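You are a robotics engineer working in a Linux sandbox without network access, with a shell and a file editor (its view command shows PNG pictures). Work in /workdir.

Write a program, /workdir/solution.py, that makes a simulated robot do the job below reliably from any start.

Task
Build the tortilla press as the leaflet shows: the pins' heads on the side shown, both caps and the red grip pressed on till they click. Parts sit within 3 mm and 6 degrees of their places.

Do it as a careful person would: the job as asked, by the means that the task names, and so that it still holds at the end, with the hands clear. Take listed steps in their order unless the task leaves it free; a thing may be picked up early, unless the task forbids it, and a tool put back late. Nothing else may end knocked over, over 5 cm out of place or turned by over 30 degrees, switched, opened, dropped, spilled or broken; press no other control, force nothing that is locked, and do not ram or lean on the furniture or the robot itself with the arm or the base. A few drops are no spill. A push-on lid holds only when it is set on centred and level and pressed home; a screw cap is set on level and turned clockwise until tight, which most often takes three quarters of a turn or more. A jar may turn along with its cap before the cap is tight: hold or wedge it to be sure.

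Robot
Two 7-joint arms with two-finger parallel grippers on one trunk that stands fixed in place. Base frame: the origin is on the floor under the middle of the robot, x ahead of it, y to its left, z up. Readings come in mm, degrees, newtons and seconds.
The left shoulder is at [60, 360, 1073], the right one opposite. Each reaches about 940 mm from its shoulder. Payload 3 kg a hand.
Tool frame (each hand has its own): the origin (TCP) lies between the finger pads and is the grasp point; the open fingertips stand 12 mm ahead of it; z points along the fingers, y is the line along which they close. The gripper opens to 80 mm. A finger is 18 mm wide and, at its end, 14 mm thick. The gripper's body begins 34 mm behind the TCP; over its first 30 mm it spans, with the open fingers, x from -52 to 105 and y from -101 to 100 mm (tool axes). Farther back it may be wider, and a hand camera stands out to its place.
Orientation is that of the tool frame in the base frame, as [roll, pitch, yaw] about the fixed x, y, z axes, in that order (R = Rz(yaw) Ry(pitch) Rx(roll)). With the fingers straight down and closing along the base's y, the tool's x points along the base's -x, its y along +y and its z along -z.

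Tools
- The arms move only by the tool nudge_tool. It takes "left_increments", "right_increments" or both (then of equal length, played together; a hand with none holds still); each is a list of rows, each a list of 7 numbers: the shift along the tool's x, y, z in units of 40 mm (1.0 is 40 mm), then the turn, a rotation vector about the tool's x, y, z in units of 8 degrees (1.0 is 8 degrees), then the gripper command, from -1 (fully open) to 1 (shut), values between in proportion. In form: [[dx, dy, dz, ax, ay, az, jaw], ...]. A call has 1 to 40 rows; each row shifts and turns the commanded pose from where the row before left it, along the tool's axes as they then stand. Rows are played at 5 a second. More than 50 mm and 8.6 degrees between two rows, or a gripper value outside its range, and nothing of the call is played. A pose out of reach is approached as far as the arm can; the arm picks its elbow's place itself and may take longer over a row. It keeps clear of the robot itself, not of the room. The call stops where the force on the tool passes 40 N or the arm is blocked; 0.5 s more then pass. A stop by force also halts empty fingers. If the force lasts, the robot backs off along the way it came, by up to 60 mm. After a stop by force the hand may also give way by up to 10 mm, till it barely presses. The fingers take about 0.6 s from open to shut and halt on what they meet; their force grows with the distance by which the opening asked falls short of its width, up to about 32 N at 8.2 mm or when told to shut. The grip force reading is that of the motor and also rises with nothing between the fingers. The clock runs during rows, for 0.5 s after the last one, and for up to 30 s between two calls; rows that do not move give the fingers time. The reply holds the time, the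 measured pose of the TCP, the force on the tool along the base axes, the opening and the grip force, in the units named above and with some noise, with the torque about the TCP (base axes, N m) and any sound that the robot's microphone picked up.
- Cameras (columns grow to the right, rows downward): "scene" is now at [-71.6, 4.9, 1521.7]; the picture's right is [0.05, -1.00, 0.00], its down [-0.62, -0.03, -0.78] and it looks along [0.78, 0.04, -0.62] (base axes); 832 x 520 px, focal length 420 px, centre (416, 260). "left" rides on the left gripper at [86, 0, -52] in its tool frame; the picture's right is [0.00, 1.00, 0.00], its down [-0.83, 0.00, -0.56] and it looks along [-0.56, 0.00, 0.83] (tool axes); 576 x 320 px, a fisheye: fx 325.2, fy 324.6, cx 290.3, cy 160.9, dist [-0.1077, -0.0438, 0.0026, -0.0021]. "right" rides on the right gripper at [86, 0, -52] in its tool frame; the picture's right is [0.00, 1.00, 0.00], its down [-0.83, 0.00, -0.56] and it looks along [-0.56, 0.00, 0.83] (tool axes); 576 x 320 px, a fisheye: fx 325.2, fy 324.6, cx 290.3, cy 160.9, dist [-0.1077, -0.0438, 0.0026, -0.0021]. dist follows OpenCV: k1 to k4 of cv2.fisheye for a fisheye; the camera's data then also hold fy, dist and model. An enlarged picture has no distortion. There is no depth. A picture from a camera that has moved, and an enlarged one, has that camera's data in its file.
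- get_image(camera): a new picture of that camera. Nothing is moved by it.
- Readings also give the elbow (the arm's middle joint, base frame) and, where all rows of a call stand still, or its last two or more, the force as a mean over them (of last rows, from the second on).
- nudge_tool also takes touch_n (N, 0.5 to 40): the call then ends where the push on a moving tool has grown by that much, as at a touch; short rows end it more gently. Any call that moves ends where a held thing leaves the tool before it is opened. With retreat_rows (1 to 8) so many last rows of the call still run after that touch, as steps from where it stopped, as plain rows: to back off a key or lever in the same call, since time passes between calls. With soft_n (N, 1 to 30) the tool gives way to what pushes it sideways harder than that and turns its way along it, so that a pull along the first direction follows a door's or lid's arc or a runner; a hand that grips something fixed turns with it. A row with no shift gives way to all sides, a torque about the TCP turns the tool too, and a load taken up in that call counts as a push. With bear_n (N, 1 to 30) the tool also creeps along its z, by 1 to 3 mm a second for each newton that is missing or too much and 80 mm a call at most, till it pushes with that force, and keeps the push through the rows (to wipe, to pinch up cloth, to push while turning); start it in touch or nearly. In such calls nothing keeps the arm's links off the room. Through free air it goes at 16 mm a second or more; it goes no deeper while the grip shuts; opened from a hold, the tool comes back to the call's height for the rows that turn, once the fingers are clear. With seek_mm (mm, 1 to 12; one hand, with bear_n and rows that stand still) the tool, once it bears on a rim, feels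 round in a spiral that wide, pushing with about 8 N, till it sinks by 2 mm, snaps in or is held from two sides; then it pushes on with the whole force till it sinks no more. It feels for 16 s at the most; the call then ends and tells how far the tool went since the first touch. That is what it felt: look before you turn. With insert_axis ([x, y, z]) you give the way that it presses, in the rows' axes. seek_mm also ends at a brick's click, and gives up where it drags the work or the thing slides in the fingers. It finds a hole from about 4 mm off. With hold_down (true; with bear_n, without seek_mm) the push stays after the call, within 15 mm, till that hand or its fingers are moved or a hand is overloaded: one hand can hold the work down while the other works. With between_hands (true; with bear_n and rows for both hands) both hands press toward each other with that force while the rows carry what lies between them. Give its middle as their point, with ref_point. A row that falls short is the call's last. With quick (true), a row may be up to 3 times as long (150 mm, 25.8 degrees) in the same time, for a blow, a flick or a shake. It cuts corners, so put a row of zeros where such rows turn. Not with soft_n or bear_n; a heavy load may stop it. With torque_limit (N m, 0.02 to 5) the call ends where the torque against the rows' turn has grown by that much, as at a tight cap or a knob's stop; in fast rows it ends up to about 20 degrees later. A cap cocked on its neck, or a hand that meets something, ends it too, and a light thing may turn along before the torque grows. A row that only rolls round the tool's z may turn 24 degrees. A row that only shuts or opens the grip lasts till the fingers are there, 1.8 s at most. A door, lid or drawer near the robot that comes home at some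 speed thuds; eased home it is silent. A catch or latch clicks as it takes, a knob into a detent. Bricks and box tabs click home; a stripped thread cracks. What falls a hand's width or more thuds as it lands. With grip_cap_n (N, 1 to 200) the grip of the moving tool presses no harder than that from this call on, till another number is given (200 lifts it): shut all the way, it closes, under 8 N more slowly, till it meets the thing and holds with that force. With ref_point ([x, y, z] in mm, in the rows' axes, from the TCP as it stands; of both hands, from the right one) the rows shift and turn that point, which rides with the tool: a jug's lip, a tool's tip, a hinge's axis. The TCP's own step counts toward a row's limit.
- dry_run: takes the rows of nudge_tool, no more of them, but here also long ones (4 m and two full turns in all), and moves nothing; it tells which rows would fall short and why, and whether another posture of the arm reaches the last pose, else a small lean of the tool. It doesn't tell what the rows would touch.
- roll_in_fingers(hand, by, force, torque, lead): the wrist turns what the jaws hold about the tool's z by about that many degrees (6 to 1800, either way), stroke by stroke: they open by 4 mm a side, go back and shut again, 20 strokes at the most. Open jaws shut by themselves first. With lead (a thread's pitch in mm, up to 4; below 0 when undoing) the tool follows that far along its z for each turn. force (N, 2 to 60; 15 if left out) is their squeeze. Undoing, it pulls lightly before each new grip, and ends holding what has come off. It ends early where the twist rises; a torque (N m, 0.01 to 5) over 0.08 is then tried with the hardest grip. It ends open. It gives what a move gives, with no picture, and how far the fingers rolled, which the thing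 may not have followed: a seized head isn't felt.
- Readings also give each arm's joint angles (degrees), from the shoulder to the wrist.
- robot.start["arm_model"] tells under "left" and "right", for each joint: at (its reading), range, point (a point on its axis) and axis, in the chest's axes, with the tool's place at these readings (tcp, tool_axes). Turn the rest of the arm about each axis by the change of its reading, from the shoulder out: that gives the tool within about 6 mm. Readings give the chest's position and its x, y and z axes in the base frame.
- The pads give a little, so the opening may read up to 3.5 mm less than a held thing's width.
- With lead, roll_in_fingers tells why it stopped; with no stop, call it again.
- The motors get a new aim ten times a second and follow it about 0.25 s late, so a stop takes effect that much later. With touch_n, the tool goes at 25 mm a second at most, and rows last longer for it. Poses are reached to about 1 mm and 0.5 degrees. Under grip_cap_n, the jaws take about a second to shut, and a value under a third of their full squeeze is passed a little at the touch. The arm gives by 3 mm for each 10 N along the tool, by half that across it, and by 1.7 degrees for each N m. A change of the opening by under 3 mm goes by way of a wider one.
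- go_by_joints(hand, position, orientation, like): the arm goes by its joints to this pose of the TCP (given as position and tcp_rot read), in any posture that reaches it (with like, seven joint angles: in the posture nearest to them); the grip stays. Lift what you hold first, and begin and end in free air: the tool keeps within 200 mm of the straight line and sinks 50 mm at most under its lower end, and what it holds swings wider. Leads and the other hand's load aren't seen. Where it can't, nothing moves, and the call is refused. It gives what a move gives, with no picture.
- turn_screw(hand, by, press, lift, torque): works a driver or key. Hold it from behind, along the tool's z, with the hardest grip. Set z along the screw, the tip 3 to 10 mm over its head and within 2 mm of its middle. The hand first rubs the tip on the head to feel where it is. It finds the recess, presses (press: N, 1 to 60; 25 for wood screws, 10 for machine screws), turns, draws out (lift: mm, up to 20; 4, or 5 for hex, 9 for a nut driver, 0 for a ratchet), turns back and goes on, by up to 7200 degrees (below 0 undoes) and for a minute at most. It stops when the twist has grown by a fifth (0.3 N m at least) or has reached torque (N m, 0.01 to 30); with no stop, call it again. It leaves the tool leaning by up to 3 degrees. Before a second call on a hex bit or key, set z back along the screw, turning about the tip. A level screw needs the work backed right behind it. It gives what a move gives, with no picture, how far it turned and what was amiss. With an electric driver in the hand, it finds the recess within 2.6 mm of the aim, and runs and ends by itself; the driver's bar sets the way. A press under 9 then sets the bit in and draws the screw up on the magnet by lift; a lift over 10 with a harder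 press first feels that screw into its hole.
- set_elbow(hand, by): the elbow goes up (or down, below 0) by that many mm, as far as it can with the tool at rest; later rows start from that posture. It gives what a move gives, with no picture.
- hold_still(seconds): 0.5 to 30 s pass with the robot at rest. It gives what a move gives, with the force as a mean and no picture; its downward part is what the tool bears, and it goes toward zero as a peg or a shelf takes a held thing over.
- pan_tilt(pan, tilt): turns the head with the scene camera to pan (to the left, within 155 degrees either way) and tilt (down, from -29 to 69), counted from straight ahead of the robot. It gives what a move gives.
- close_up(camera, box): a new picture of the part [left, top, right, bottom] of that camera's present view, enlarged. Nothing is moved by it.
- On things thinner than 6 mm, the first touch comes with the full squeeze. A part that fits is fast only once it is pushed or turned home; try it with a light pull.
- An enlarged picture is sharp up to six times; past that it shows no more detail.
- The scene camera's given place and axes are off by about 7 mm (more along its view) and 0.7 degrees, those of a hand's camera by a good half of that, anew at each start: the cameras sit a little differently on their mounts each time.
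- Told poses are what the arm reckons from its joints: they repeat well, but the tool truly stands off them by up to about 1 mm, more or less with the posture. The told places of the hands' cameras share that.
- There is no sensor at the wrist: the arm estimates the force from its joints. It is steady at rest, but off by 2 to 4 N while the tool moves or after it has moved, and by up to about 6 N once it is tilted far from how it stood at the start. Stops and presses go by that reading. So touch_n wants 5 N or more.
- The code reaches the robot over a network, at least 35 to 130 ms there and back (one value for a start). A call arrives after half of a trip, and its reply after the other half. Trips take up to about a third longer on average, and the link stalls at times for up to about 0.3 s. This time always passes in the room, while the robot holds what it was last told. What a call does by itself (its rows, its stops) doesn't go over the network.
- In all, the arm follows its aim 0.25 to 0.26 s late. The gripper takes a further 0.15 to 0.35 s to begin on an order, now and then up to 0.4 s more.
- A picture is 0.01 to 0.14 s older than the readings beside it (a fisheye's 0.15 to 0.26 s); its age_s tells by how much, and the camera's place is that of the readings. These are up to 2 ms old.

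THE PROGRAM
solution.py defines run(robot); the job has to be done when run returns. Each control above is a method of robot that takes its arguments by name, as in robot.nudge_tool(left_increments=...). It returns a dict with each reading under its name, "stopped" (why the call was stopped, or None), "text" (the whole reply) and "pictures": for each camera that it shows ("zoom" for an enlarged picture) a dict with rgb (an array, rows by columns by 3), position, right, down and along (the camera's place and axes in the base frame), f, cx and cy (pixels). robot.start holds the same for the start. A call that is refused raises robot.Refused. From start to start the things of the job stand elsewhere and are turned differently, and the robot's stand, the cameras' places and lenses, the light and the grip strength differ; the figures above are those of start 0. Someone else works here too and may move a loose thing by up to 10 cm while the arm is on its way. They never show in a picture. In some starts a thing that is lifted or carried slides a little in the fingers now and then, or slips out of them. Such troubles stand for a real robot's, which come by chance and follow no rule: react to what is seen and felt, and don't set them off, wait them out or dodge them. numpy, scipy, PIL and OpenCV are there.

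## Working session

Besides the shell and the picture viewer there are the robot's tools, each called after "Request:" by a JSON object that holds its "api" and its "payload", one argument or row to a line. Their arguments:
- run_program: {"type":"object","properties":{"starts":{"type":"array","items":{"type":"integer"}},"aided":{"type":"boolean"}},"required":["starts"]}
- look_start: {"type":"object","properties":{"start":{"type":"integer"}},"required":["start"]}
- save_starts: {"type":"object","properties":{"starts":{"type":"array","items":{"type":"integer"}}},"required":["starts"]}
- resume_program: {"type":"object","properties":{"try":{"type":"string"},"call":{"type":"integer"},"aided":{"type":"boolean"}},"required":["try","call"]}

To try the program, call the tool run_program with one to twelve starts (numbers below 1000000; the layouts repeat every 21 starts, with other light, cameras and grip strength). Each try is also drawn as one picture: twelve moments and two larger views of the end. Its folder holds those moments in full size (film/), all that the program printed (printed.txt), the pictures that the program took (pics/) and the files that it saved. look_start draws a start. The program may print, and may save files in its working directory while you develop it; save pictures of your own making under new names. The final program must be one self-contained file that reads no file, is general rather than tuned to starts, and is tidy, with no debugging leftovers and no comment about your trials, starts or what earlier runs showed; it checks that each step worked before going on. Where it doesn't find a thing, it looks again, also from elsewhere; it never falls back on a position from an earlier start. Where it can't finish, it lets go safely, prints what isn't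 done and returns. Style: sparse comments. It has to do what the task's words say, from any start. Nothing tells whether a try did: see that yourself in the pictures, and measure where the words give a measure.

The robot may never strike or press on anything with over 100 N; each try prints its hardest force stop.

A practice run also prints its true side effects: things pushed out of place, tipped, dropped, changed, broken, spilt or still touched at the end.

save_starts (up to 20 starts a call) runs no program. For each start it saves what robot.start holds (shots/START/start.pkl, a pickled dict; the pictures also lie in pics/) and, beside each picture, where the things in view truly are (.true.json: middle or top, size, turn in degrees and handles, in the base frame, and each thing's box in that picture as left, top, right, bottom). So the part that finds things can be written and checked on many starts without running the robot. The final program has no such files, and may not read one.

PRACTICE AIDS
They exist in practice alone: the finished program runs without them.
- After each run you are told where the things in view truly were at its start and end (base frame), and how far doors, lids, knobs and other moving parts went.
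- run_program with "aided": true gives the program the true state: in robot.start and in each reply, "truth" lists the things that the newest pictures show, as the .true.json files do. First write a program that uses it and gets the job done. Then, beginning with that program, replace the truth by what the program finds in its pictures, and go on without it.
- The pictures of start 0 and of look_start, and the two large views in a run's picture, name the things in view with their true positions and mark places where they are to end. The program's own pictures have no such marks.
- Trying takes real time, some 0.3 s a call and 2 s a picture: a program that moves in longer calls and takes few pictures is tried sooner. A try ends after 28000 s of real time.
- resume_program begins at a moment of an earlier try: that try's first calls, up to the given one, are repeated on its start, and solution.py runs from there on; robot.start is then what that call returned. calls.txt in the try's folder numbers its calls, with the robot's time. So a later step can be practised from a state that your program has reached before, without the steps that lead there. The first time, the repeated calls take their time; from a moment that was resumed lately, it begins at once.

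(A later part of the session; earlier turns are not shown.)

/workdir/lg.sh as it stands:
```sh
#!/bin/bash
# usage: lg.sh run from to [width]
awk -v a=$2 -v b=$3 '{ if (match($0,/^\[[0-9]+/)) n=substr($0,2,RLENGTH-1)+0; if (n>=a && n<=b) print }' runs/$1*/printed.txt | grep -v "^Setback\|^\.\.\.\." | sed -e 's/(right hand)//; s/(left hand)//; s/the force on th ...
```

```bash
cd /workdir; ls runs/020_start30; for s in 38 30 34; do echo == $s; ./lg.sh 020_start$s 0 400 150 | grep "STEP\|DRIFT\|go_by\|SETB\|slide_base\|t28\|error\|heard\|stopped" | awk '!/error/ || !seen[$4 $5]++ || 1' | cut -c1-150 | head -60 | grep -v "TOUCH"; done
```

```text
calls.txt
ck_block_168.pkl
ck_grip_302.pkl
ck_high_cap_253.pkl
ck_high_pin_227.pkl
ck_lever_199.pkl
ck_low_cap_121.pkl
ck_low_pin_40.pkl
ck_plate_12.pkl
film
film.png
fits.pkl
moves.pkl
pics
printed.txt
solution.py
== 38
[12 11s] STEP plate cpu 7
[65 101s] error plate True [0.2 0.7 0.5] 0.3565720379524917 err [-0.8 0.3 -0.4] yaw 1 tilt 0 | base err [-0.2 0.9 0.6] yaw -0 tilt 0
[65 101s] STEP low pin cpu 11
[65 101s] slide_base 0 165.75069670271728
[74 122s] nudge 37 t28 l [533.7 165.7 979.2] F[11.8 -1.2 1.2] w66.1 
[88 142s] nudge 7 t28 l [533.8 166.3 979.3] F[12.5 -0.5 1.6] w66.1 
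[96 159s] DRIFT right [ 14. 13.1 4.1 97.2 7. 68. -45. ] planned [ 17.8 13.2 0. 96.9 8. 68.4 -45.7] gap 5
[97 162s] go_by_joints
[109 185s] go_by_joints
[123 209s] error low pin True [ 0.1 -4.5 0.1] 0.4220972678678338 err [ 0.7 -0.8 1. ] yaw -0 tilt 90 | base err [ 0.8 -0.2 0.9] yaw -0 tilt 0
[123 209s] STEP low cap cpu 16
[151 268s] nudge 9 t7 l [535.2 213.4 981.9] F[-1. 7. 0.5] w21.1 heard: snap
[157 280s] error low cap True [0.4 0.3 0.3] 0.363993234573653 err [-0.1 0.2 0.5] yaw 1 tilt 90 | base err [0.1 0.4 0.9] yaw 1 tilt 0
[157 280s] STEP block cpu 17
[160 290s] SETBACK there is no way to take the block
[171 303s] error plate True [ 1.4 -0.7 -0.3] 0.6978991516408125 err [-0.7 0.4 -1. ] yaw 0 tilt 0 | base err [-0.3 0.9 0.8] yaw 1 tilt 0
[171 303s] error low pin True [ 1.2 -0.9 0.1] 0.41936965418125366 err [-0.2 -0.1 0.8] yaw 0 tilt 90 | base err [-0.3 0.9 0.8] yaw 1 tilt 0
[171 303s] error low cap True [-1.9 -0.7 -0.2] 0.7658553047369923 err [-2.9 -0.2 0.4] yaw 1 tilt 90 | base err [-0.3 0.9 0.8] yaw 1 tilt 0
[171 303s] STEP block cpu 19
[173 311s] SETBACK there is no way to take the block
[184 325s] error plate True [ 0.9 -0.3 0.1] 0.6616607132705429 err [-1.1 0.6 -0.6] yaw 0 tilt 0 | base err [-0.2 0.7 0.8] yaw 0 tilt 0
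[184 325s] error low pin True [ 1. -0.7 -0.2] 1.0811860090619037 err [-0.4 -0. 0.7] yaw 0 tilt 90 | base err [-0.2 0.7 0.8] yaw 0 tilt 0
[184 325s] error low cap True [ 0.6 -0.3 -0.1] 0.3985452933326837 err [-0.3 0. 0.5] yaw 1 tilt 90 | base err [-0.2 0.7 0.8] yaw 0 tilt 0
[184 325s] STEP block cpu 20
[186 333s] SETBACK there is no way to take the block
[197 347s] error plate True [ 0.9 -0.1 -0.2] 0.7063426959017369 err [-1.2 1.1 -1. ] yaw 0 tilt 0 | base err [-0.3 1. 0.6] yaw 0 tilt 0
[197 347s] error low pin True [ 1.1 -0.5 -0.3] 1.5719713051134712 err [-0.3 0.5 0.6] yaw 0 tilt 90 | base err [-0.3 1. 0.6] yaw 0 tilt 0
[197 347s] error low cap True [ 0.7 -0.2 -0.1] 0.5391866294145143 err [-0.3 0.4 0.6] yaw 1 tilt 90 | base err [-0.3 1. 0.6] yaw 0 tilt 0
[197 347s] STEP block cpu 22
[199 355s] SETBACK there is no way to take the block
[210 369s] error plate True [ 1. -0.2 0.2] 0.685970236560154 err [-1.2 0.7 -0.5] yaw 0 tilt 0 | base err [-0.4 0.7 0.8] yaw 0 tilt 0
[210 369s] error low pin True [ 1. -0.7 -0.3] 1.8202641909357724 err [-0.5 0. 0.6] yaw 1 tilt 90 | base err [-0.4 0.7 0.8] yaw 0 tilt 0
[210 369s] error low cap True [ 0.6 -0.4 -0.1] 0.49036157478745734 err [-0.4 0. 0.6] yaw 1 tilt 90 | base err [-0.4 0.7 0.8] yaw 0 tilt 0
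[210 369s] STEP block cpu 24
[212 377s] SETBACK there is no way to take the block
[223 391s] error plate True [ 1.3 -0.5 -0. ] 0.5541119064461846 err [-0.6 0.7 -0.3] yaw 0 tilt 0 | base err [-0.2 1. 1.2] yaw 1 tilt 0
[223 391s] error low pin True [ 1.1 -0.8 -0.2] 2.220581892631729 err [-0.1 0.1 1.1] yaw 1 tilt 90 | base err [-0.2 1. 1.2] yaw 1 tilt 0
[223 391s] error low cap True [ 1. -0.6 -0.2] 0.5941223213052781 err [ 0.1 -0.1 0.9] yaw 1 tilt 90 | base err [-0.2 1. 1.2] yaw 1 tilt 0
[223 391s] STEP block cpu 26
[225 399s] SETBACK there is no way to take the block
== 30
[12 12s] STEP plate cpu 8
[40 74s] error plate True [-1.4 -0.4 0.1] 0.5995150584618311 err [-0. 0.6 0.2] yaw -0 tilt 0 | base err [-1. 0.5 1.6] yaw 0 tilt 0
[40 74s] STEP low pin cpu 10
[40 74s] slide_base 0 88.03133055706046
[48 95s] nudge 39 t28 l [537.7 70.9 998.1] F[ -2.8 -11.6 1.1] w67.0 
[62 124s] nudge 6 t28 l [539.9 83.6 997.5] F[ 5.5 -7.9 -1.4] w66.3 
[77 156s] nudge 40 t28 l [632.7 183.5 997.5] F[ 2.8 -0.4 -0.3] w58.1 
[78 165s] nudge 40 t28 l [746. 112.9 998.7] F[ 1.2 0.1 -0.1] w52.7 stopped in row 40 : the held thing left the tool; the comma
[92 192s] nudge 15 t28 l [530.9 88.8 980.2] F[-0.1 2. -0.3] w68.0 
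[121 248s] error low pin True [-0.4 -2.9 -0. ] 0.2319099701683628 err [-0.7 -1.4 1.5] yaw 0 tilt 90 | base err [-0.4 0.3 2.3] yaw 0 tilt 0
[121 248s] STEP low cap cpu 17
[162 340s] nudge 12 t7 l [523.8 137.6 982.6] F[ 1. 4.5 -1.3] w21.1 heard: snap
[168 352s] error low cap True [ 0. -0.3 -0.3] 0.08921691207523884 err [-0.2 0.5 1.2] yaw 0 tilt 90 | base err [-0.1 0.1 2.2] yaw 0 tilt 0
[168 352s] STEP block cpu 19
[199 397s] error block True [ 0.2 -2. 0.3] 1.2113578164113767 err [-0. 0.5 1.2] yaw 0 tilt 0 | base err [-1.1 0.5 2.6] yaw 0 tilt 0
[199 397s] STEP lever cpu 20
[227 448s] error lever True [-0.6 0.2 0.1] 0.6001638378954357 err [ 0.7 -0.1 0.6] yaw -1 tilt 90 | base err [ 0.8 -0.1 1.6] yaw 0 tilt 0
[227 448s] STEP high pin cpu 22
[228 450s] go_by_joints
[253 497s] error high pin True [ 0.2 -4.4 0.2] 0.2706499676420268 err [-0.3 -0.9 1.7] yaw 0 tilt 90 | base err [-1. -0.1 1.9] yaw 0 tilt 0
[253 497s] STEP high cap cpu 23
[296 586s] nudge 11 t7 l [ 736.9 160.1 1012.9] F[-0.1 4.1 -0.7] w20.7 heard: snap
[302 599s] error high cap True [ 0.3 -0.4 -0.4] 0.282650469784003 err [0.1 0. 1. ] yaw -0 tilt 90 | base err [-0.3 -0.3 2. ] yaw 0 tilt 0
[302 599s] STEP grip cpu 26
[322 640s] nudge 11 t7 r [ 482.2 85.7 1012.9] F[-2.3 -1.5 1.1] w27.5 heard: snap
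[326 645s] error grip True [ 0.1 0.7 -0.6] 0.3049050679646821 err [ 0.7 -0.5 0.4] yaw 24 tilt 90 | base err [1. 0.5 2.2] yaw 0 tilt 0
[331 653s] error plate True [ 0.3 0.5 -0.8] 2.0867982808432792 err [ 0.6 2.3 -0.3] yaw 0 tilt 0 | base err [1.1 0.7 2.2] yaw 0 tilt 0
[331 653s] error low pin True [ 0.2 -0.6 -0.1] 0.6844852583634055 err [1.2 0.5 1.2] yaw 0 tilt 90 | base err [1.1 0.7 2.2] yaw 0 tilt 0
[331 653s] error low cap True [ 0.1 -0.1 -0.1] 0.11762849884881692 err [1.1 1.4 0.8] yaw 0 tilt 90 | base err [1.1 0.7 2.2] yaw 0 tilt 0
[331 653s] error block True [-0.7 -1.5 1. ] 0.7958809019079981 err [1.1 0.9 2. ] yaw 1 tilt 0 | base err [1.1 0.7 2.2] yaw 0 tilt 0
[331 653s] error lever True [0.1 1.3 2.2] 1.169672235094721 err [0.2 0.9 3.2] yaw -9 tilt 90 | base err [1.1 0.7 2.2] yaw 0 tilt 0
[331 653s] error high pin True [-0.2 0.1 -0.2] 0.4413014586753089 err [0.7 0.9 2.1] yaw -0 tilt 90 | base err [1.1 0.7 2.2] yaw 0 tilt 0
[331 653s] error high cap True [ 0.2 -0.6 -0.3] 0.11390891957673246 err [1.3 0.7 1.7] yaw 0 tilt 90 | base err [1.1 0.7 2.2] yaw 0 tilt 0
[331 653s] error grip True [0.7 0.9 0.6] 1.0165091784017484 err [1.2 0.7 1.2] yaw 24 tilt 90 | base err [1.1 0.7 2.2] yaw 0 tilt 0
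== 34
[12 11s] STEP plate cpu 7
[12 11s] slide_base 6.217248937900877e-15 -21.203866292111197
[20 30s] nudge 19 t28 r [635.6 -22.2 980.8] F[7.9 0.2 1.5] w66.1 
[60 107s] error plate True [-0.1 0.4 0.6] 0.33814672356778147 err [-0.3 -0.2 0.6] yaw -0 tilt 0 | base err [-0.4 -0.8 1.6] yaw -0 tilt 0
[60 107s] STEP low pin cpu 10
[60 107s] slide_base 0 20.732062607897547
[68 121s] nudge 11 t28 l [629.7 13.3 980.1] F[ -0.4 -12.5 -0.3] w66.9 
[82 141s] nudge 6 t28 l [630.4 14.8 980.7] F[ -0.8 -10.2 -0.7] w66.9 
[89 151s] go_by_joints
[116 206s] error low pin True [-0.9 -4.1 -0. ] 0.9094160402909106 err [-0.4 0.5 1.5] yaw -1 tilt 90 | base err [-0.3 -0.2 2.2] yaw -0 tilt 0
[116 206s] STEP low cap cpu 13
[134 248s] go_by_joints
[147 275s] go_by_joints
[174 316s] nudge 10 t7 l [635.1 64.6 981.8] F[ 0.1 3.4 -0.9] w20.5 heard: snap
[180 328s] error low cap True [0.1 0.6 0.4] 0.09937213912580534 err [0.1 0.8 1.5] yaw -0 tilt 90 | base err [-0.1 -0.7 1.9] yaw -0 tilt 0
[180 328s] STEP block cpu 16
[202 370s] error block True [-0.5 0.2 1.1] 0.7874540810208812 err [-0.5 -0.7 1.6] yaw 0 tilt 0 | base err [ 0.4 -0.3 2. ] yaw -0 tilt 0
[202 370s] STEP lever cpu 17
[203 373s] go_by_joints
[235 424s] error lever True [-0.7 1. 0.7] 0.6727006251911444 err [0.8 0.6 1.4] yaw 2 tilt 90 | base err [1. 0.3 1.9] yaw -0 tilt 0
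[235 424s] STEP high pin cpu 19
[266 476s] error high pin True [-0.5 -4.5 -0.7] 0.24525583767937734 err [-0.1 0.1 1.1] yaw -0 tilt 90 | base err [-0.6 0.8 2.2] yaw -0 tilt 0
[266 476s] STEP high cap cpu 21
[313 569s] nudge 1 l [ 846.1 40.9 1012.8] F[ 0.7 2.1 -2. ] w20.5 r [ 836.2 -70. 1014.7] F[ 1.2 -6.1 -1.5] w0.0 heard: snap
[319 581s] error high cap True [-0.3 0. -0.5] 0.12676871304423454 err [-1.1 -0.6 1.3] yaw 0 tilt 90 | base err [-1.2 0.1 2.3] yaw -0 tilt 0
[319 581s] STEP grip cpu 23
[338 621s] nudge 10 t7 r [ 583.2 22.4 1011.6] F[-0.7 0.6 0.8] w27.4 heard: snap
[342 626s] error grip True [-0.1 0.5 -0.2] 0.15403960449705012 err [0.5 0.1 0.7] yaw 12 tilt 90 | base err [0.9 0.4 2.2] yaw -0 tilt 0
[347 634s] error plate True [ 1.5 0.1 -0.3] 0.4015642944640947 err [ 0.7 -0.6 0.2] yaw -0 tilt 0 | base err [-0.1 -0.4 2.1] yaw -0 tilt 0
[347 634s] error low pin True [-0.1 -1. 0.5] 0.8072601337980404 err [-0.1 -0.8 1.6] yaw -1 tilt 90 | base err [-0.1 -0.4 2.1] yaw -0 tilt 0
[347 634s] error low cap True [ 0.2 -0.7 0.3] 0.5870598534597563 err [ 0.2 -0.1 1.1] yaw -0 tilt 90 | base err [-0.1 -0.4 2.1] yaw -0 tilt 0
[347 634s] error block True [-0.8 0.3 2. ] 0.1609019948977431 err [-2.4 -0.7 2.9] yaw 1 tilt 0 | base err [-0.1 -0.4 2.1] yaw -0 tilt 0
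[347 634s] error lever True [-0.3 0.6 3. ] 1.5673986486655545 err [-2.2 -0.6 3.9] yaw 1 tilt 90 | base err [-0.1 -0.4 2.1] yaw -0 tilt 0
[347 634s] error high pin True [-0.2 0.8 -0.4] 0.48412205359678173 err [-1. 0.2 1.9] yaw 0 tilt 90 | base err [-0.1 -0.4 2.1] yaw -0 tilt 0
[347 634s] error high cap True [ 0.6 -0.5 -0.1] 0.3375262605506913 err [-0.4 -0.8 1.8] yaw 0 tilt 90 | base err [-0.1 -0.4 2.1] yaw -0 tilt 0
[347 634s] error grip True [0.8 0.5 0.5] 1.9417877482771913 err [ 0.3 -0.7 0.8] yaw 12 tilt 90 | base err [-0.1 -0.4 2.1] yaw -0 tilt 0
```

```bash
cd /workdir; ls; wc -l src/*.py; cat dev.cfg; cat build.py
```

```text
build.py
cache
cal.py
d1.py
dbg.py
dev.cfg
dev.py
e1.py
e2.py
e3.py
ed.py
fake.py
fk.sh
h1.py
ik1.py
ik2.py
ik3.py
k1.py
lg.sh
lib0.py
m1.pkl
m1.py
m2.pkl
m2.py
m3.pkl
m3.py
meas.py
mont.py
pics
prof.py
runs
shots
solution.py
src
src_v1
src_v2
src_v3
start0
t1.py
t2.py
t3.py
t4.py
tile.py
vf.py
w1.py
  298 src/a_shapes.py
  206 src/b_vision.py
  175 src/c_room.py
  273 src/d_arm.py
  362 src/e_plan.py
  534 src/f_job.py
 1848 total


import glob,sys
s=''.join(open(f).read() for f in sorted(glob.glob('/workdir/src/[a-h]_*.py')))
for extra in sys.argv[1:]: s+='\n\n'+open(extra).read()
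open('/workdir/solution.py','w').write(s)
compile(s,'solution.py','exec')
```

```bash
cd /workdir; cat src/f_job.py
```

```text
# ---------------------------------------------------------------- looking at parts and moving them about

class Worker:
    def __init__(self, robot):
        self.body, self.room = Body(robot), Room()
        self.plan, self.base = Planner(self.room), self.room.base
        self.left, self.right = self.body.arms
        self.ready = False

    def travel(self, arm, goal, then=None):
        first, joints, rest = self.plan.way(arm, goal, 22 if arm.load else 36, goal if then is None else then)
        if first:
            self.body.follow(arm, first)
        if joints is not None:
            self.body.swing_elbow(arm, joints)
        self.body.follow(arm, rest or [goal])
        self.check_load(arm)

    def check_load(self, arm):
        if arm.load and arm.opening < 0.7 * arm.width - 2:
            thing, arm.load = arm.load, None
            thing.carrier = thing.local = None
            raise Setback(f'the {thing.kind} has slipped out of the hand')

    def park(self, arm):
        goal = PARKING[arm.sign]
        if apart(arm.pose, goal)[0] > 20:
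            self.travel(arm, goal)
        joints = arm.posture(goal)
        if norm(arm.elbow(joints) - arm.elbow(arm.joints)) > 90:
            self.body.swing_elbow(arm, joints)

    def first_look(self, attempt):
        body, room = self.body, self.room
        for thing in room.things:
            thing.local = None
        for arm in body.arms:
            arm.asked = 80
        body.play({arm: arm.leg(arm.pose, PARKING[arm.sign], 36) for arm in body.arms}, 1)
        pan, tilt = HEAD_POSES[attempt % len(HEAD_POSES)]
        body.call('pan_tilt', pan=pan, tilt=tilt)
        for arm in body.arms:
            body.calibrate(arm)
        shot = body.panorama(750)
        room.find_counter(shot)
        for thing in (room.leaflet, self.base):
            if not room.find(shot, thing, 10):
                raise Setback(f'the {thing.kind} is not in view')
        seen = self.base.pose
        self.base.pose = level(*seen[:2, 3], room.top, yaw_of(seen))
        self.locate_base(25, 3)
        room.top = self.base.pose[2, 3]
        body.scene_error = room.register(shot, seen)
        shot.pose = shot.pose @ body.scene_error
        room.find_counter(shot)
        room.find(shot, room.leaflet, 2)
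        room.survey(shot)
        self.ready = True

    def overview(self):
        for arm in self.body.arms:
            self.park(arm)
        self.room.survey(self.body.panorama(self.room.front + 230))

    def look_about(self, kind):
        """Looks along the counter with the hands' cameras for a part that the head does not see."""
        room = self.room
        thing = next(t for t in room.things if t.kind == kind and t.local is None)
        for y in np.arange(room.right + 110, 750, 190):
            arm, middle = self.left if y > 50 else self.right, np.array([room.front + 170, y, room.top])
            if (goal := self.plan.viewpoint(arm, middle, 340)) is not None:
                self.park(self.body.other(arm))
                arm.asked = 80
                self.travel(arm, goal)
                if room.find(self.body.shoot(arm, middle + grid([-190, 190], [-170, 170], [0])), thing, 1, True):
                    return thing
        raise Setback(f'no {kind} is to be seen')

    def inspect(self, arm, thing, reach, slack=0.7):
        """Finds a loose thing near where it was, with the camera of a hand."""
        T = thing.pose
        shot = self.body.shoot(arm, apply(T, thing.shape.corners + np.sign(thing.shape.corners) * reach))
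        guesses = [T, T @ frame(R=rot(Z * 180))] if thing.kind in ('cap', 'grip') and reach > 8 else [T]
        T, merit = max((self.room.match(shot, thing, g, reach, reach, slack) for g in guesses), key=lambda m: m[1])
        if merit < 0.5:
            self.room.misses.append((thing.kind, thing.pose[:3, 3]))
            raise Setback(f'the {thing.kind} is not where it was')
        if thing.shape.radius > 100:
            ends = apply(T, thing.shape.centre + np.outer([-0.85, 0.85], X * thing.shape.hi[0]))
            details = [self.body.shoot(arm, cube(end, 36), 260) for end in ends if arm.sees(end)]
            T = self.room.settle([shot] + details, thing, T, 1.5, slack)[0]
        thing.pose = T
        return shot

    def locate_base(self, reach=12, slack=0.7, arm=None):
        arm = arm or (self.left if self.base.pose[1, 3] > 0 else self.right)
        self.park(self.body.other(arm))
        goal = self.plan.viewpoint(arm, self.base.pose[:3, 3] + [-18, 0, 45], 260)
        if goal is None:
            raise Setback('the base is out of reach')
        arm.asked = 80
        self.travel(arm, goal)
        return self.inspect(arm, self.base, reach, slack)

    def refit(self, shot, thing, sigmas, reach=2.5):
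        """Adjusts the pose of a thing of the press in a picture that may show only a part of it."""
        T, support = fit([shot], thing.shape, thing.pose, sigmas, reach, self.base.pose[:3, :3],
                         cover=self.room.cover(thing))
        if support > 0.5:
            thing.pose = T
        return support > 0.5

    def way_out(self, thing):
        """The shift that frees a part: along its seat if it is in one, else up."""
        local = inv(self.base.pose) @ thing.pose
        for seat, (home, way, distance) in SEATS.items():
            offset = (home - local)[:3, 3]
            if seat.endswith(thing.kind) and norm(np.cross(offset, way)) < 5 and -5 < offset @ way < distance - 6:
                return self.base.pose[:3, :3] @ way * (offset @ way - distance)
        return np.zeros(3)

    def pick(self, arm, thing, usable):
        body = self.body

        def choose():
            if grasp := self.plan.grasp(arm, thing, usable):
                return grasp
            raise Setback(f'there is no way to take the {thing.kind}')

        self.park(body.other(arm))
        arm.asked = 80
        grasp = choose()
        for distance, reach in ((grasp.back, 14), (grasp.back * 0.4, 5)):
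            self.travel(arm, self.plan.within_reach(arm, backed(grasp.tool, distance)), grasp.tool)
            self.inspect(arm, thing, reach)
            grasp = choose()
        body.set_jaws(arm, grasp.opening)
        if apart(arm.pose, backed(grasp.tool, 26))[0] > 8:
            self.travel(arm, backed(grasp.tool, 26), grasp.tool)
        body.trim(arm, backed(grasp.tool, 26), 0.9)
        if body.feel(arm, grasp.tool, 8, 3):
            raise Setback(f'the fingers met something on their way to the {thing.kind}')
        body.trim(arm, grasp.tool, 0.9)
        body.shut(arm)
        if not grasp.width - 6 < arm.opening < grasp.width + 2.5:
            raise Setback(f'the fingers did not close on the {thing.kind}')
        thing.attach(arm)
        thing.local = shifted(thing.local, -Y * apply(thing.local, apply(inv(grasp.held), np.zeros(3)))[1])
        arm.load, arm.width = thing, grasp.width
        self.lift(arm)

    def lift(self, arm):
        out = self.way_out(arm.load)
        self.body.go(arm, shifted(arm.pose, out if out.any() else Z * 22), 6)
        self.check_load(arm)

    def let_go(self, arm, carrier=None, back=60):
        if thing := arm.load:
            thing.attach(carrier)
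        arm.load = None
        self.body.set_jaws(arm, min(80, arm.opening + 12))
        self.body.go(arm, self.plan.within_reach(arm, backed(arm.pose, back)), 10)

    def put_down(self, arm, places):
        thing = arm.load
        self.look_in_hand(arm, [self.body.shoot(arm, apply(thing.pose, thing.shape.corners * 1.3))])
        neat = ((self.plan.setting_down(arm, thing, thing.local, arm.width, place), place) for place in places)
        anyhow = ((self.plan.dropping(arm, place), None) for place in places[::8])
        tool, place = next((way for way in itertools.chain(neat, anyhow) if way[0] is not None), (None, None))
        if tool is None:
            raise Setback(f'there is no place to put the {thing.kind} down')
        self.travel(arm, shifted(tool, Z * 16))
        self.body.feel(arm, shifted(tool, -Z * 1.5), 6, 1.2)
        self.check_load(arm)
        self.let_go(arm, back=40)
        thing.pose = place
        if place is None:
            raise Setback(f'the {thing.kind} could not be put down level')

    def free_hands(self):
        """Puts down what the hands hold and takes them away from the counter."""
        for arm in sorted(self.body.arms, key=lambda a: a.load is not None):
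            with contextlib.suppress(Setback):
                self.check_load(arm)
                if arm.load:
                    self.lift(arm)
                    self.put_down(arm, list(itertools.islice(self.plan.places(arm.load, arm.pose[:3, 3]), 300)))
            with contextlib.suppress(Setback):
                if arm.load:
                    self.body.feel(arm, shifted(arm.pose, Z * (self.room.top + 12 - arm.pose[2, 3])), 6, 2)
                if arm.load or arm.pose[2, 3] < self.room.top + 160:
                    self.let_go(arm)
            self.park(arm)

    def look_in_hand(self, arm, shots):
        """Finds how the part lies between the fingers; it may have slid or swung in them."""
        thing, axes, middle = arm.load, arm.pose[:3, :3], arm.pose[:3, 3]
        shape, cover = thing.shape, self.room.cover(thing)
        rolls = [thing.pose @ frame(R=rot(X * shape.period * k / 3)) for k in (0, 1, -1)] if shape.period else [thing.pose]
        guesses = [turned(T, axes[:, 1] * a, middle) for T in rolls for a in spread(16, 1.5 if shape.radius > 100 else 4)]
        slides = grid(spread(9, 1.3), [0], spread(9, 1.3)) @ axes.T
        starts = [thing.pose] + [T for _, T in search(shots[0], shape, guesses, slides, 1.3, cover, 2)]
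        play = (2, 0.4, 1.5, 1.5 if shape.period else 0.02, 1, 0.4)
        found = [fit(shots, shape, T, play, 2, axes, pivot=middle, cover=cover) for T in starts]
        T, support = max(found, key=lambda f: f[1] + 0.1 * (f is found[0]))
        if support > 0.45:
            thing.pose = T
        return support > 0.45

    def slide_base(self, yaw, wanted_y):
        """Drags the base by a pair of its posts to the front of the counter, and turns it to a yaw."""
        body, base = self.body, self.base
        for _ in range(6):
            paths = list(itertools.islice(self.plan.slides(yaw, np.clip(base.pose[1, 3], wanted_y, wanted_y + 35)), 3))
            if paths and apart(paths[0][-1], base.pose)[0] < 18 and abs(wrap(yaw - yaw_of(base.pose))) < 7:
                return
            drags = [(self.plan.drag(body.arms, path), len(path)) for path in paths]
            if not any(drag[3] for drag, _ in drags):
                raise Setback('there is no way to slide the base')
            arm, hold, opening, path = next((drag for drag, whole in drags if len(drag[3]) > min(whole - 1, 12)),
                                            max((drag for drag, _ in drags), key=lambda drag: len(drag[3])))
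            self.park(body.other(arm))
            arm.asked = 80
            self.travel(arm, backed(base.pose @ hold, 75), base.pose @ hold)
            self.inspect(arm, base, 10)
            body.trim(arm, backed(base.pose @ hold, 50), 1)
            if body.feel(arm, base.pose @ hold, 8):
                raise Setback('the fingers met something on their way to the base')
            body.shut(arm, opening)
            if arm.opening < 26:
                raise Setback('the fingers did not close on the base')
            stopped = body.play({arm: [T @ hold for T in path]}, 2, touch_n=28)
            T = arm.pose @ inv(hold)
            base.pose = level(*T[:2, 3], base.pose[2, 3], yaw_of(T))
            self.let_go(arm)
            if stopped and 'left the tool' not in stopped:
                raise Setback('the base met something')
            self.locate_base(25, arm=arm)


# ---------------------------------------------------------------- the job

class Builder(Worker):
    def __init__(self, robot):
        super().__init__(robot)
        self.fitted = {}

    def fetch(self, arms, seat):
        """Gets a part for a seat into one of these hands; one that is out of their reach is brought nearer first."""
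        kind = seat.split()[-1]
        parts = [t for t in self.room.known(*self.fitted.values()) if t.kind == kind] or [self.look_about(kind)]
        parts.sort(key=lambda t: not self.way_out(t).any())
        usable = {(arm, thing): self.plan.good_for(arm, thing, seat) for arm in arms for thing in parts}
        for thing, arm in itertools.product(parts, arms):
            if self.plan.grasp(arm, thing, usable[arm, thing]):
                self.pick(arm, thing, usable[arm, thing])
                return arm
        for arm, giver, thing in itertools.product(arms, (self.right, self.left), parts):
            if (place := self.plan.relay(giver, arm, thing, usable[arm, thing])) is not None:
                self.pick(giver, thing, lambda g: self.plan.setting_down(giver, thing, g.held, g.width, place) is not None)
                self.put_down(giver, [place])
                self.pick(arm, thing, usable[arm, thing])
                return arm
        raise Setback(f'there is no way to bring the {kind} to its place')

    def footing(self, seat):
        """The pose of the base as the part that this seat is on has it."""
        if seat not in UNDER:
            return self.base.pose
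        T = self.fitted[UNDER[seat]].pose
        flips = [np.eye(3)] + FLIPS.get(UNDER[seat], [])
        return max((T @ frame(R=flip) @ inv(SEATS[UNDER[seat]][0]) for flip in flips), key=lambda T: T[2, 2])

    def sight(self, arm, seat):
        """Measures the held part against the press, from the hand and from the head."""
        thing, base = arm.load, self.base
        home = base.pose @ SEATS[seat][0]
        around = np.vstack([apply(thing.pose, thing.shape.corners), cube(home[:3, 3], 60)])
        near = self.body.shoot(arm, around)
        seen = thing.kind != 'plate' and self.refit(near, base, BASE_PLAY)
        if seat in UNDER:
            self.refit(near, self.fitted[UNDER[seat]], (0.7, 1.5, 0.3, 0.1, 0.1, 0.8))
        far = self.body.shoot_scene(np.vstack([around, apply(base.pose, base.shape.corners)]))
        T, support = fit([far], base.shape, base.pose, (3, 3, 0.3, 0.1, 0.1, 0.2), 3, far.pose[:3, :3],
                         cover=self.room.cover(base))
        shots = [near] if near.f > 450 else [self.body.shoot(arm, apply(thing.pose, thing.shape.corners * 1.3), 300), near]
        if support > 0.5 and apart(T, base.pose)[0] < 7:
            far.pose = base.pose @ inv(T) @ far.pose
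            shots.append(far)
        elif not seen:
            raise Setback('the base is not where it was')
        if not self.look_in_hand(arm, shots):
            raise Setback(f'the {thing.kind} is not seen in the hand')

    def aim(self, arm, seat):
        """The pose of the hand when the part that it holds is home."""
        tool = self.plan.seating(arm, arm.load, arm.load.local, arm.width, seat, self.footing(seat))
        if tool is None:
            raise Setback(f'the {arm.load.kind} is held badly')
        return shifted(tool, self.base.pose[:3, 0] * AIM_OFF.get(seat, 0))

    def line_up(self, arm, seat):
        """Brings the held part in line with its seat; gives the hand's pose at home and the way in."""
        _, way, distance = SEATS[seat]
        for look in range(5):
            self.check_load(arm)
            tool, inward = self.aim(arm, seat), self.footing(seat)[:3, :3] @ way
            staged = shifted(tool, -inward * (distance + (0 if look else 8)))
            error = (staged - arm.pose)[:3, 3]
            settled = look and norm(np.cross(error, inward)) < 1.5 and apart(staged, arm.pose)[1] < 1
            if look == 0:
                self.travel(arm, staged, tool)
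            else:
                self.body.trim(arm, staged)
            if settled or look == 4:
                return tool, inward
            self.sight(arm, seat)

    def slide_in(self, arm, seat, depth, enough):
        """Slides the held part to a depth from home; where it catches, it is drawn back and tried a little aside."""
        for offset in ((0, 0), (0, 0), (0, 1.4), (0, -1.4), (1.3, 0), (-1.3, 0), (0, 2.8), (0, -2.8)):
            tool, inward = self.line_up(arm, seat)
            start = arm.pose
            tool = shifted(tool, offset[0] * tool[:3, 1] + offset[1] * np.cross(inward, tool[:3, 1]))
            if any(offset):
                self.body.trim(arm, shifted(tool, -inward * SEATS[seat][2]))
            self.body.feel(arm, shifted(tool, inward * depth), 8, 1.5)
            self.check_load(arm)
            if (arm.pose - tool)[:3, 3] @ inward > enough:
                return tool, inward
            self.body.go(arm, start, 5)
        if seat == 'high pin':
            self.fitted.pop('lever').attach(None)
        raise Setback(f'the {seat} does not go in')

    def press(self, arm, seat, helper=None):
        """Pushes the held part on, against the other hand if there is one, till it clicks."""
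        body, clicks = self.body, self.body.clicks
        tool, inward = self.slide_in(arm, seat, -3, -5.5)
        idle, post = arm.force, helper and helper.pose
        if body.clicks == clicks:
            body.feel(arm, shifted(tool, inward), 7, 0.5)
        for _ in range(24):
            self.check_load(arm)
            beyond, push = (arm.pose - tool)[:3, 3] @ inward, (idle - arm.force) @ inward
            if body.clicks > clicks or beyond > 6 or push > 25:
                break
            steps = {arm: [shifted(arm.pose, inward * 0.7)]}
            if helper:
                steps[helper] = [shifted(helper.pose, -inward * np.clip((helper.pose - post)[:3, 3] @ inward, 0, 1))]
            if body.play(steps):
                break
        eased = np.clip((idle - arm.force) @ inward * 0.15, 0, 3)
        body.play({hand: [shifted(hand.pose, inward * eased * side)] for hand, side in ((arm, -1), (helper, 1)) if hand})
        if body.clicks <= clicks:
            raise Setback(f'the {seat} did not click')

    def straighten(self, arm, seat):
        """Swings the plate or the lever into line with the base, by the part that has just been put on it."""
        aside = (inv(self.base.pose) @ arm.load.pose)[1, 3]
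        if abs(aside) > 0.8:
            self.body.feel(arm, shifted(arm.pose, Z * 0.5 - self.base.pose[:3, 1] * aside), 6, 0.7)
            under, hinge = self.fitted[UNDER[seat]], SEATS['low pin' if seat == 'block' else 'high pin'][0][:3, 3]
            under.local = turned(under.local, -Z * np.degrees(aside / (SEATS[seat][0][0, 3] - hinge[0])), hinge)

    def butt_lever(self, arm):
        """Brings the lever's hole in line with the posts' by touching the stop behind them."""
        along, aimed = self.base.pose[:3, 0], shifted(arm.pose, -self.base.pose[:3, 0] * AIM_OFF['lever'])
        touched = self.body.feel(arm, shifted(aimed, along * 6 + Z * 0.5), 6, 0.6)
        self.body.go(arm, shifted(arm.pose, -along * 1.8) if touched else aimed)
        arm.load.pose = shifted(arm.load.pose, along * (SEATS['lever'][0] - inv(self.base.pose) @ arm.load.pose)[0, 3])

    def measure(self, shot, thing, seat):
        """Finds a part on the press; tells whether it is seen in its seat. A pin may still stand out."""
        shape, (home, way, _) = thing.shape, SEATS[seat]
        if thing.kind == 'pin':
            guesses = [thing.pose @ frame(R=rot(X * a)) for a in (0, 20, 40)]
            shifts = np.outer(np.arange(-30, 8, 1.2), self.base.pose[:3, :3] @ way)
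            thing.pose = search(shot, shape, guesses, shifts, 1.2, self.room.cover(thing), 1)[0][1]
        spin = 10 * abs(way) if shape.period else np.zeros(3)
        seen = self.refit(shot, thing, (2, 3, 1.5, *(1.5 + spin)), 3)
        offset, angle = self.error(thing, seat)
        if thing.kind == 'pin':
            offset = np.cross(offset, way)
        return seen and norm(offset) < 4 and angle < 5

    def error(self, thing, seat):
        """How a part's middle lies from its place, and how far the part is turned."""
        home, T = SEATS[seat][0], thing.local
        offset = apply(T, thing.shape.centre) - apply(home, thing.shape.centre)
        if thing.shape.period:
            return offset, norm(swing(T[:3, 0], home[:3, 0]))
        return offset, min(apart(T @ frame(R=flip), home)[1] for flip in [np.eye(3)] + FLIPS.get(thing.kind, []))

    def leave(self, arm, seat):
        """Lets go of a part and looks whether it is in its seat, if need be also from higher up."""
        thing, clicks = arm.load, self.body.clicks
        self.let_go(arm, self.base, 130 if thing.shape.radius > 100 else 70)
        left_at = thing.local
        for look in range(2):
            if look:
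                self.locate_base(arm=arm)
            pose, corners = thing.pose, thing.shape.corners
            shot = self.body.shoot(arm, apply(pose, corners * 1.2 + np.sign(corners) * 25))
            self.refit(shot, self.base, BASE_PLAY)
            thing.pose = pose
            if self.measure(shot, thing, seat) and self.body.clicks == clicks:
                if not thing.shape.period:
                    upright = turned(thing.local, swing(thing.local[:3, 2], np.sign(thing.local[2, 2]) * Z))
                    thing.local = shifted(upright, Z * (SEATS[seat][0] - upright)[2, 3])
                self.fitted[seat] = thing
                return
            thing.local = left_at
        thing.attach(None)
        raise Setback(f'the {seat} is not in its place')

    def bring_base_round(self, first):
        """The base is to stand in reach, with its low posts toward the robot and room for a hand beside the lever."""
        room, (x, y), yaw = self.room, self.base.pose[:2, 3], yaw_of(self.base.pose)
        if first or abs(x - room.front - BERTH) > 30 or abs(yaw) > 14 or not -140 < y < 320:
            beside = [t.pose[1, 3] + 192 for t in room.known() if t.kind in ('lever', 'grip') and t.carrier is None]
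            self.slide_base(0, min(max([0, *beside]), 175))

    def fit_plate(self):
        plate, yaw = self.room.plate, yaw_of(self.base.pose)
        if plate.local is not None and not self.plan.grasp(self.left, plate, self.plan.good_for(self.left, plate, 'plate')):
            self.slide_base(yaw - wrap(yaw, 180), self.base.pose[1, 3])
        self.fit_loose([self.left, self.right], 'plate')

    def fit_loose(self, arms, seat):
        arm = self.fetch(arms, seat)
        self.slide_in(arm, seat, *((-2.5, -7) if arm.load.kind == 'pin' else (1.5, -2.5)))
        if seat in UNDER:
            self.straighten(arm, seat)
        if seat == 'lever':
            self.butt_lever(arm)
        self.leave(arm, seat)

    def back_pin(self, arm, seat):
        """Pushes a pin home with the shut fingers of a hand and keeps them there."""
        body, pin = self.body, self.fitted[seat]
        out = Y * (12 + max(0, -self.error(pin, seat)[0][1]))
        head = apply(SEATS[seat][0], X * -48.5)
        holds = [frame(head - R @ (-8, 0, 11), R) for R in (pointing(-90, 30, lean) for lean in (15, 25, 5, 35))]
        hold = next((h for h in holds if self.plan.fits(arm, self.base.pose @ shifted(h, -out), [0])), None)
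        if hold is None:
            raise Setback('the head of the pin is out of reach')
        arm.asked = 80
        self.travel(arm, backed(self.base.pose @ shifted(hold, -out), 60))
        self.refit(body.shoot(arm, cube(apply(self.base.pose, head), 70)), self.base, (2, 2, 0.6, 0.1, 0.1, 0.5))
        body.set_jaws(arm, 0)
        before = self.base.pose @ shifted(hold, -out)
        body.trim(arm, backed(before, 25))
        if body.feel(arm, before, 8, 2):
            raise Setback('the fingers met something on their way to the pin')
        body.feel(arm, self.base.pose @ shifted(hold, Y), 6, 0.7)
        if (inv(self.base.pose) @ arm.pose - hold)[1, 3] < -7:
            raise Setback('the pin does not go home')
        pin.local = shifted(pin.local, -Y * self.error(pin, seat)[0][1])

    def fit_cap(self, seat):
        arm, helper, across = self.fetch([self.left], seat), self.right, self.base.pose[:3, 1]
        self.travel(arm, shifted(self.aim(arm, seat), across * 50))
        self.back_pin(helper, seat.replace('cap', 'pin'))
        self.press(arm, seat, helper)
        self.body.go(helper, backed(shifted(helper.pose, -across * 8), 40), 6)
        self.park(helper)
        self.leave(arm, seat)

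    def fit_grip(self):
        arm = self.fetch([self.right, self.left], 'grip')
        self.press(arm, 'grip')
        self.straighten(arm, 'grip')
        self.leave(arm, 'grip')

    def step(self, seat):
        if seat == 'plate':
            return self.fit_plate()
        self.bring_base_round(seat == 'low pin')
        if seat == 'grip':
            return self.fit_grip()
        if seat.endswith('cap'):
            return self.fit_cap(seat)
        self.fit_loose([self.left, self.right] if seat == 'block' else [self.right, self.left], seat)

    def review(self):
        """Looks over the press; a loose part that has left its seat counts as not fitted."""
        shot, errors = self.locate_base(25), {}
        for seat, thing in list(self.fitted.items()):
            believed = thing.local
            if self.measure(shot, thing, seat):
                offset, angle = self.error(thing, seat)
                errors[seat] = norm(offset), angle
            if seat not in errors or thing.kind != 'pin':
                thing.local = believed
        last = next(reversed(self.fitted), 'grip')
        if last not in errors and not last.endswith(('cap', 'grip')):
            self.fitted.pop(last).attach(None)
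        return errors

    def build(self):
        setbacks = in_a_row = 0
        while len(self.fitted) < len(SEATS) and setbacks < 16 and in_a_row < 6:
            try:
                if not self.ready:
                    self.first_look(setbacks)
                elif in_a_row:
                    self.free_hands()
                    self.overview()
                    self.review()
                self.step(next(seat for seat in SEATS if seat not in self.fitted))
                in_a_row = 0
            except Setback as setback:
                print(f'Setback: {setback}.')
                setbacks, in_a_row = setbacks + 1, in_a_row + 1
            self.plan.bend = 50 - 7 * np.clip(in_a_row - 1, 0, 2)
        self.finish()

    def finish(self):
        missing = [seat for seat in SEATS if seat not in self.fitted]
        if not missing:
            with contextlib.suppress(Setback):
                for seat, (distance, angle) in self.review().items():
                    print(f'The {seat} is {distance:.1f} mm and {angle:.1f} degrees from its place.')
        if self.ready:
            with contextlib.suppress(Setback):
                self.free_hands()
        print(f'Not fitted: {", ".join(missing)}.' if missing else 'The press is built.')


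def run(robot):
    Builder(robot).build()
```

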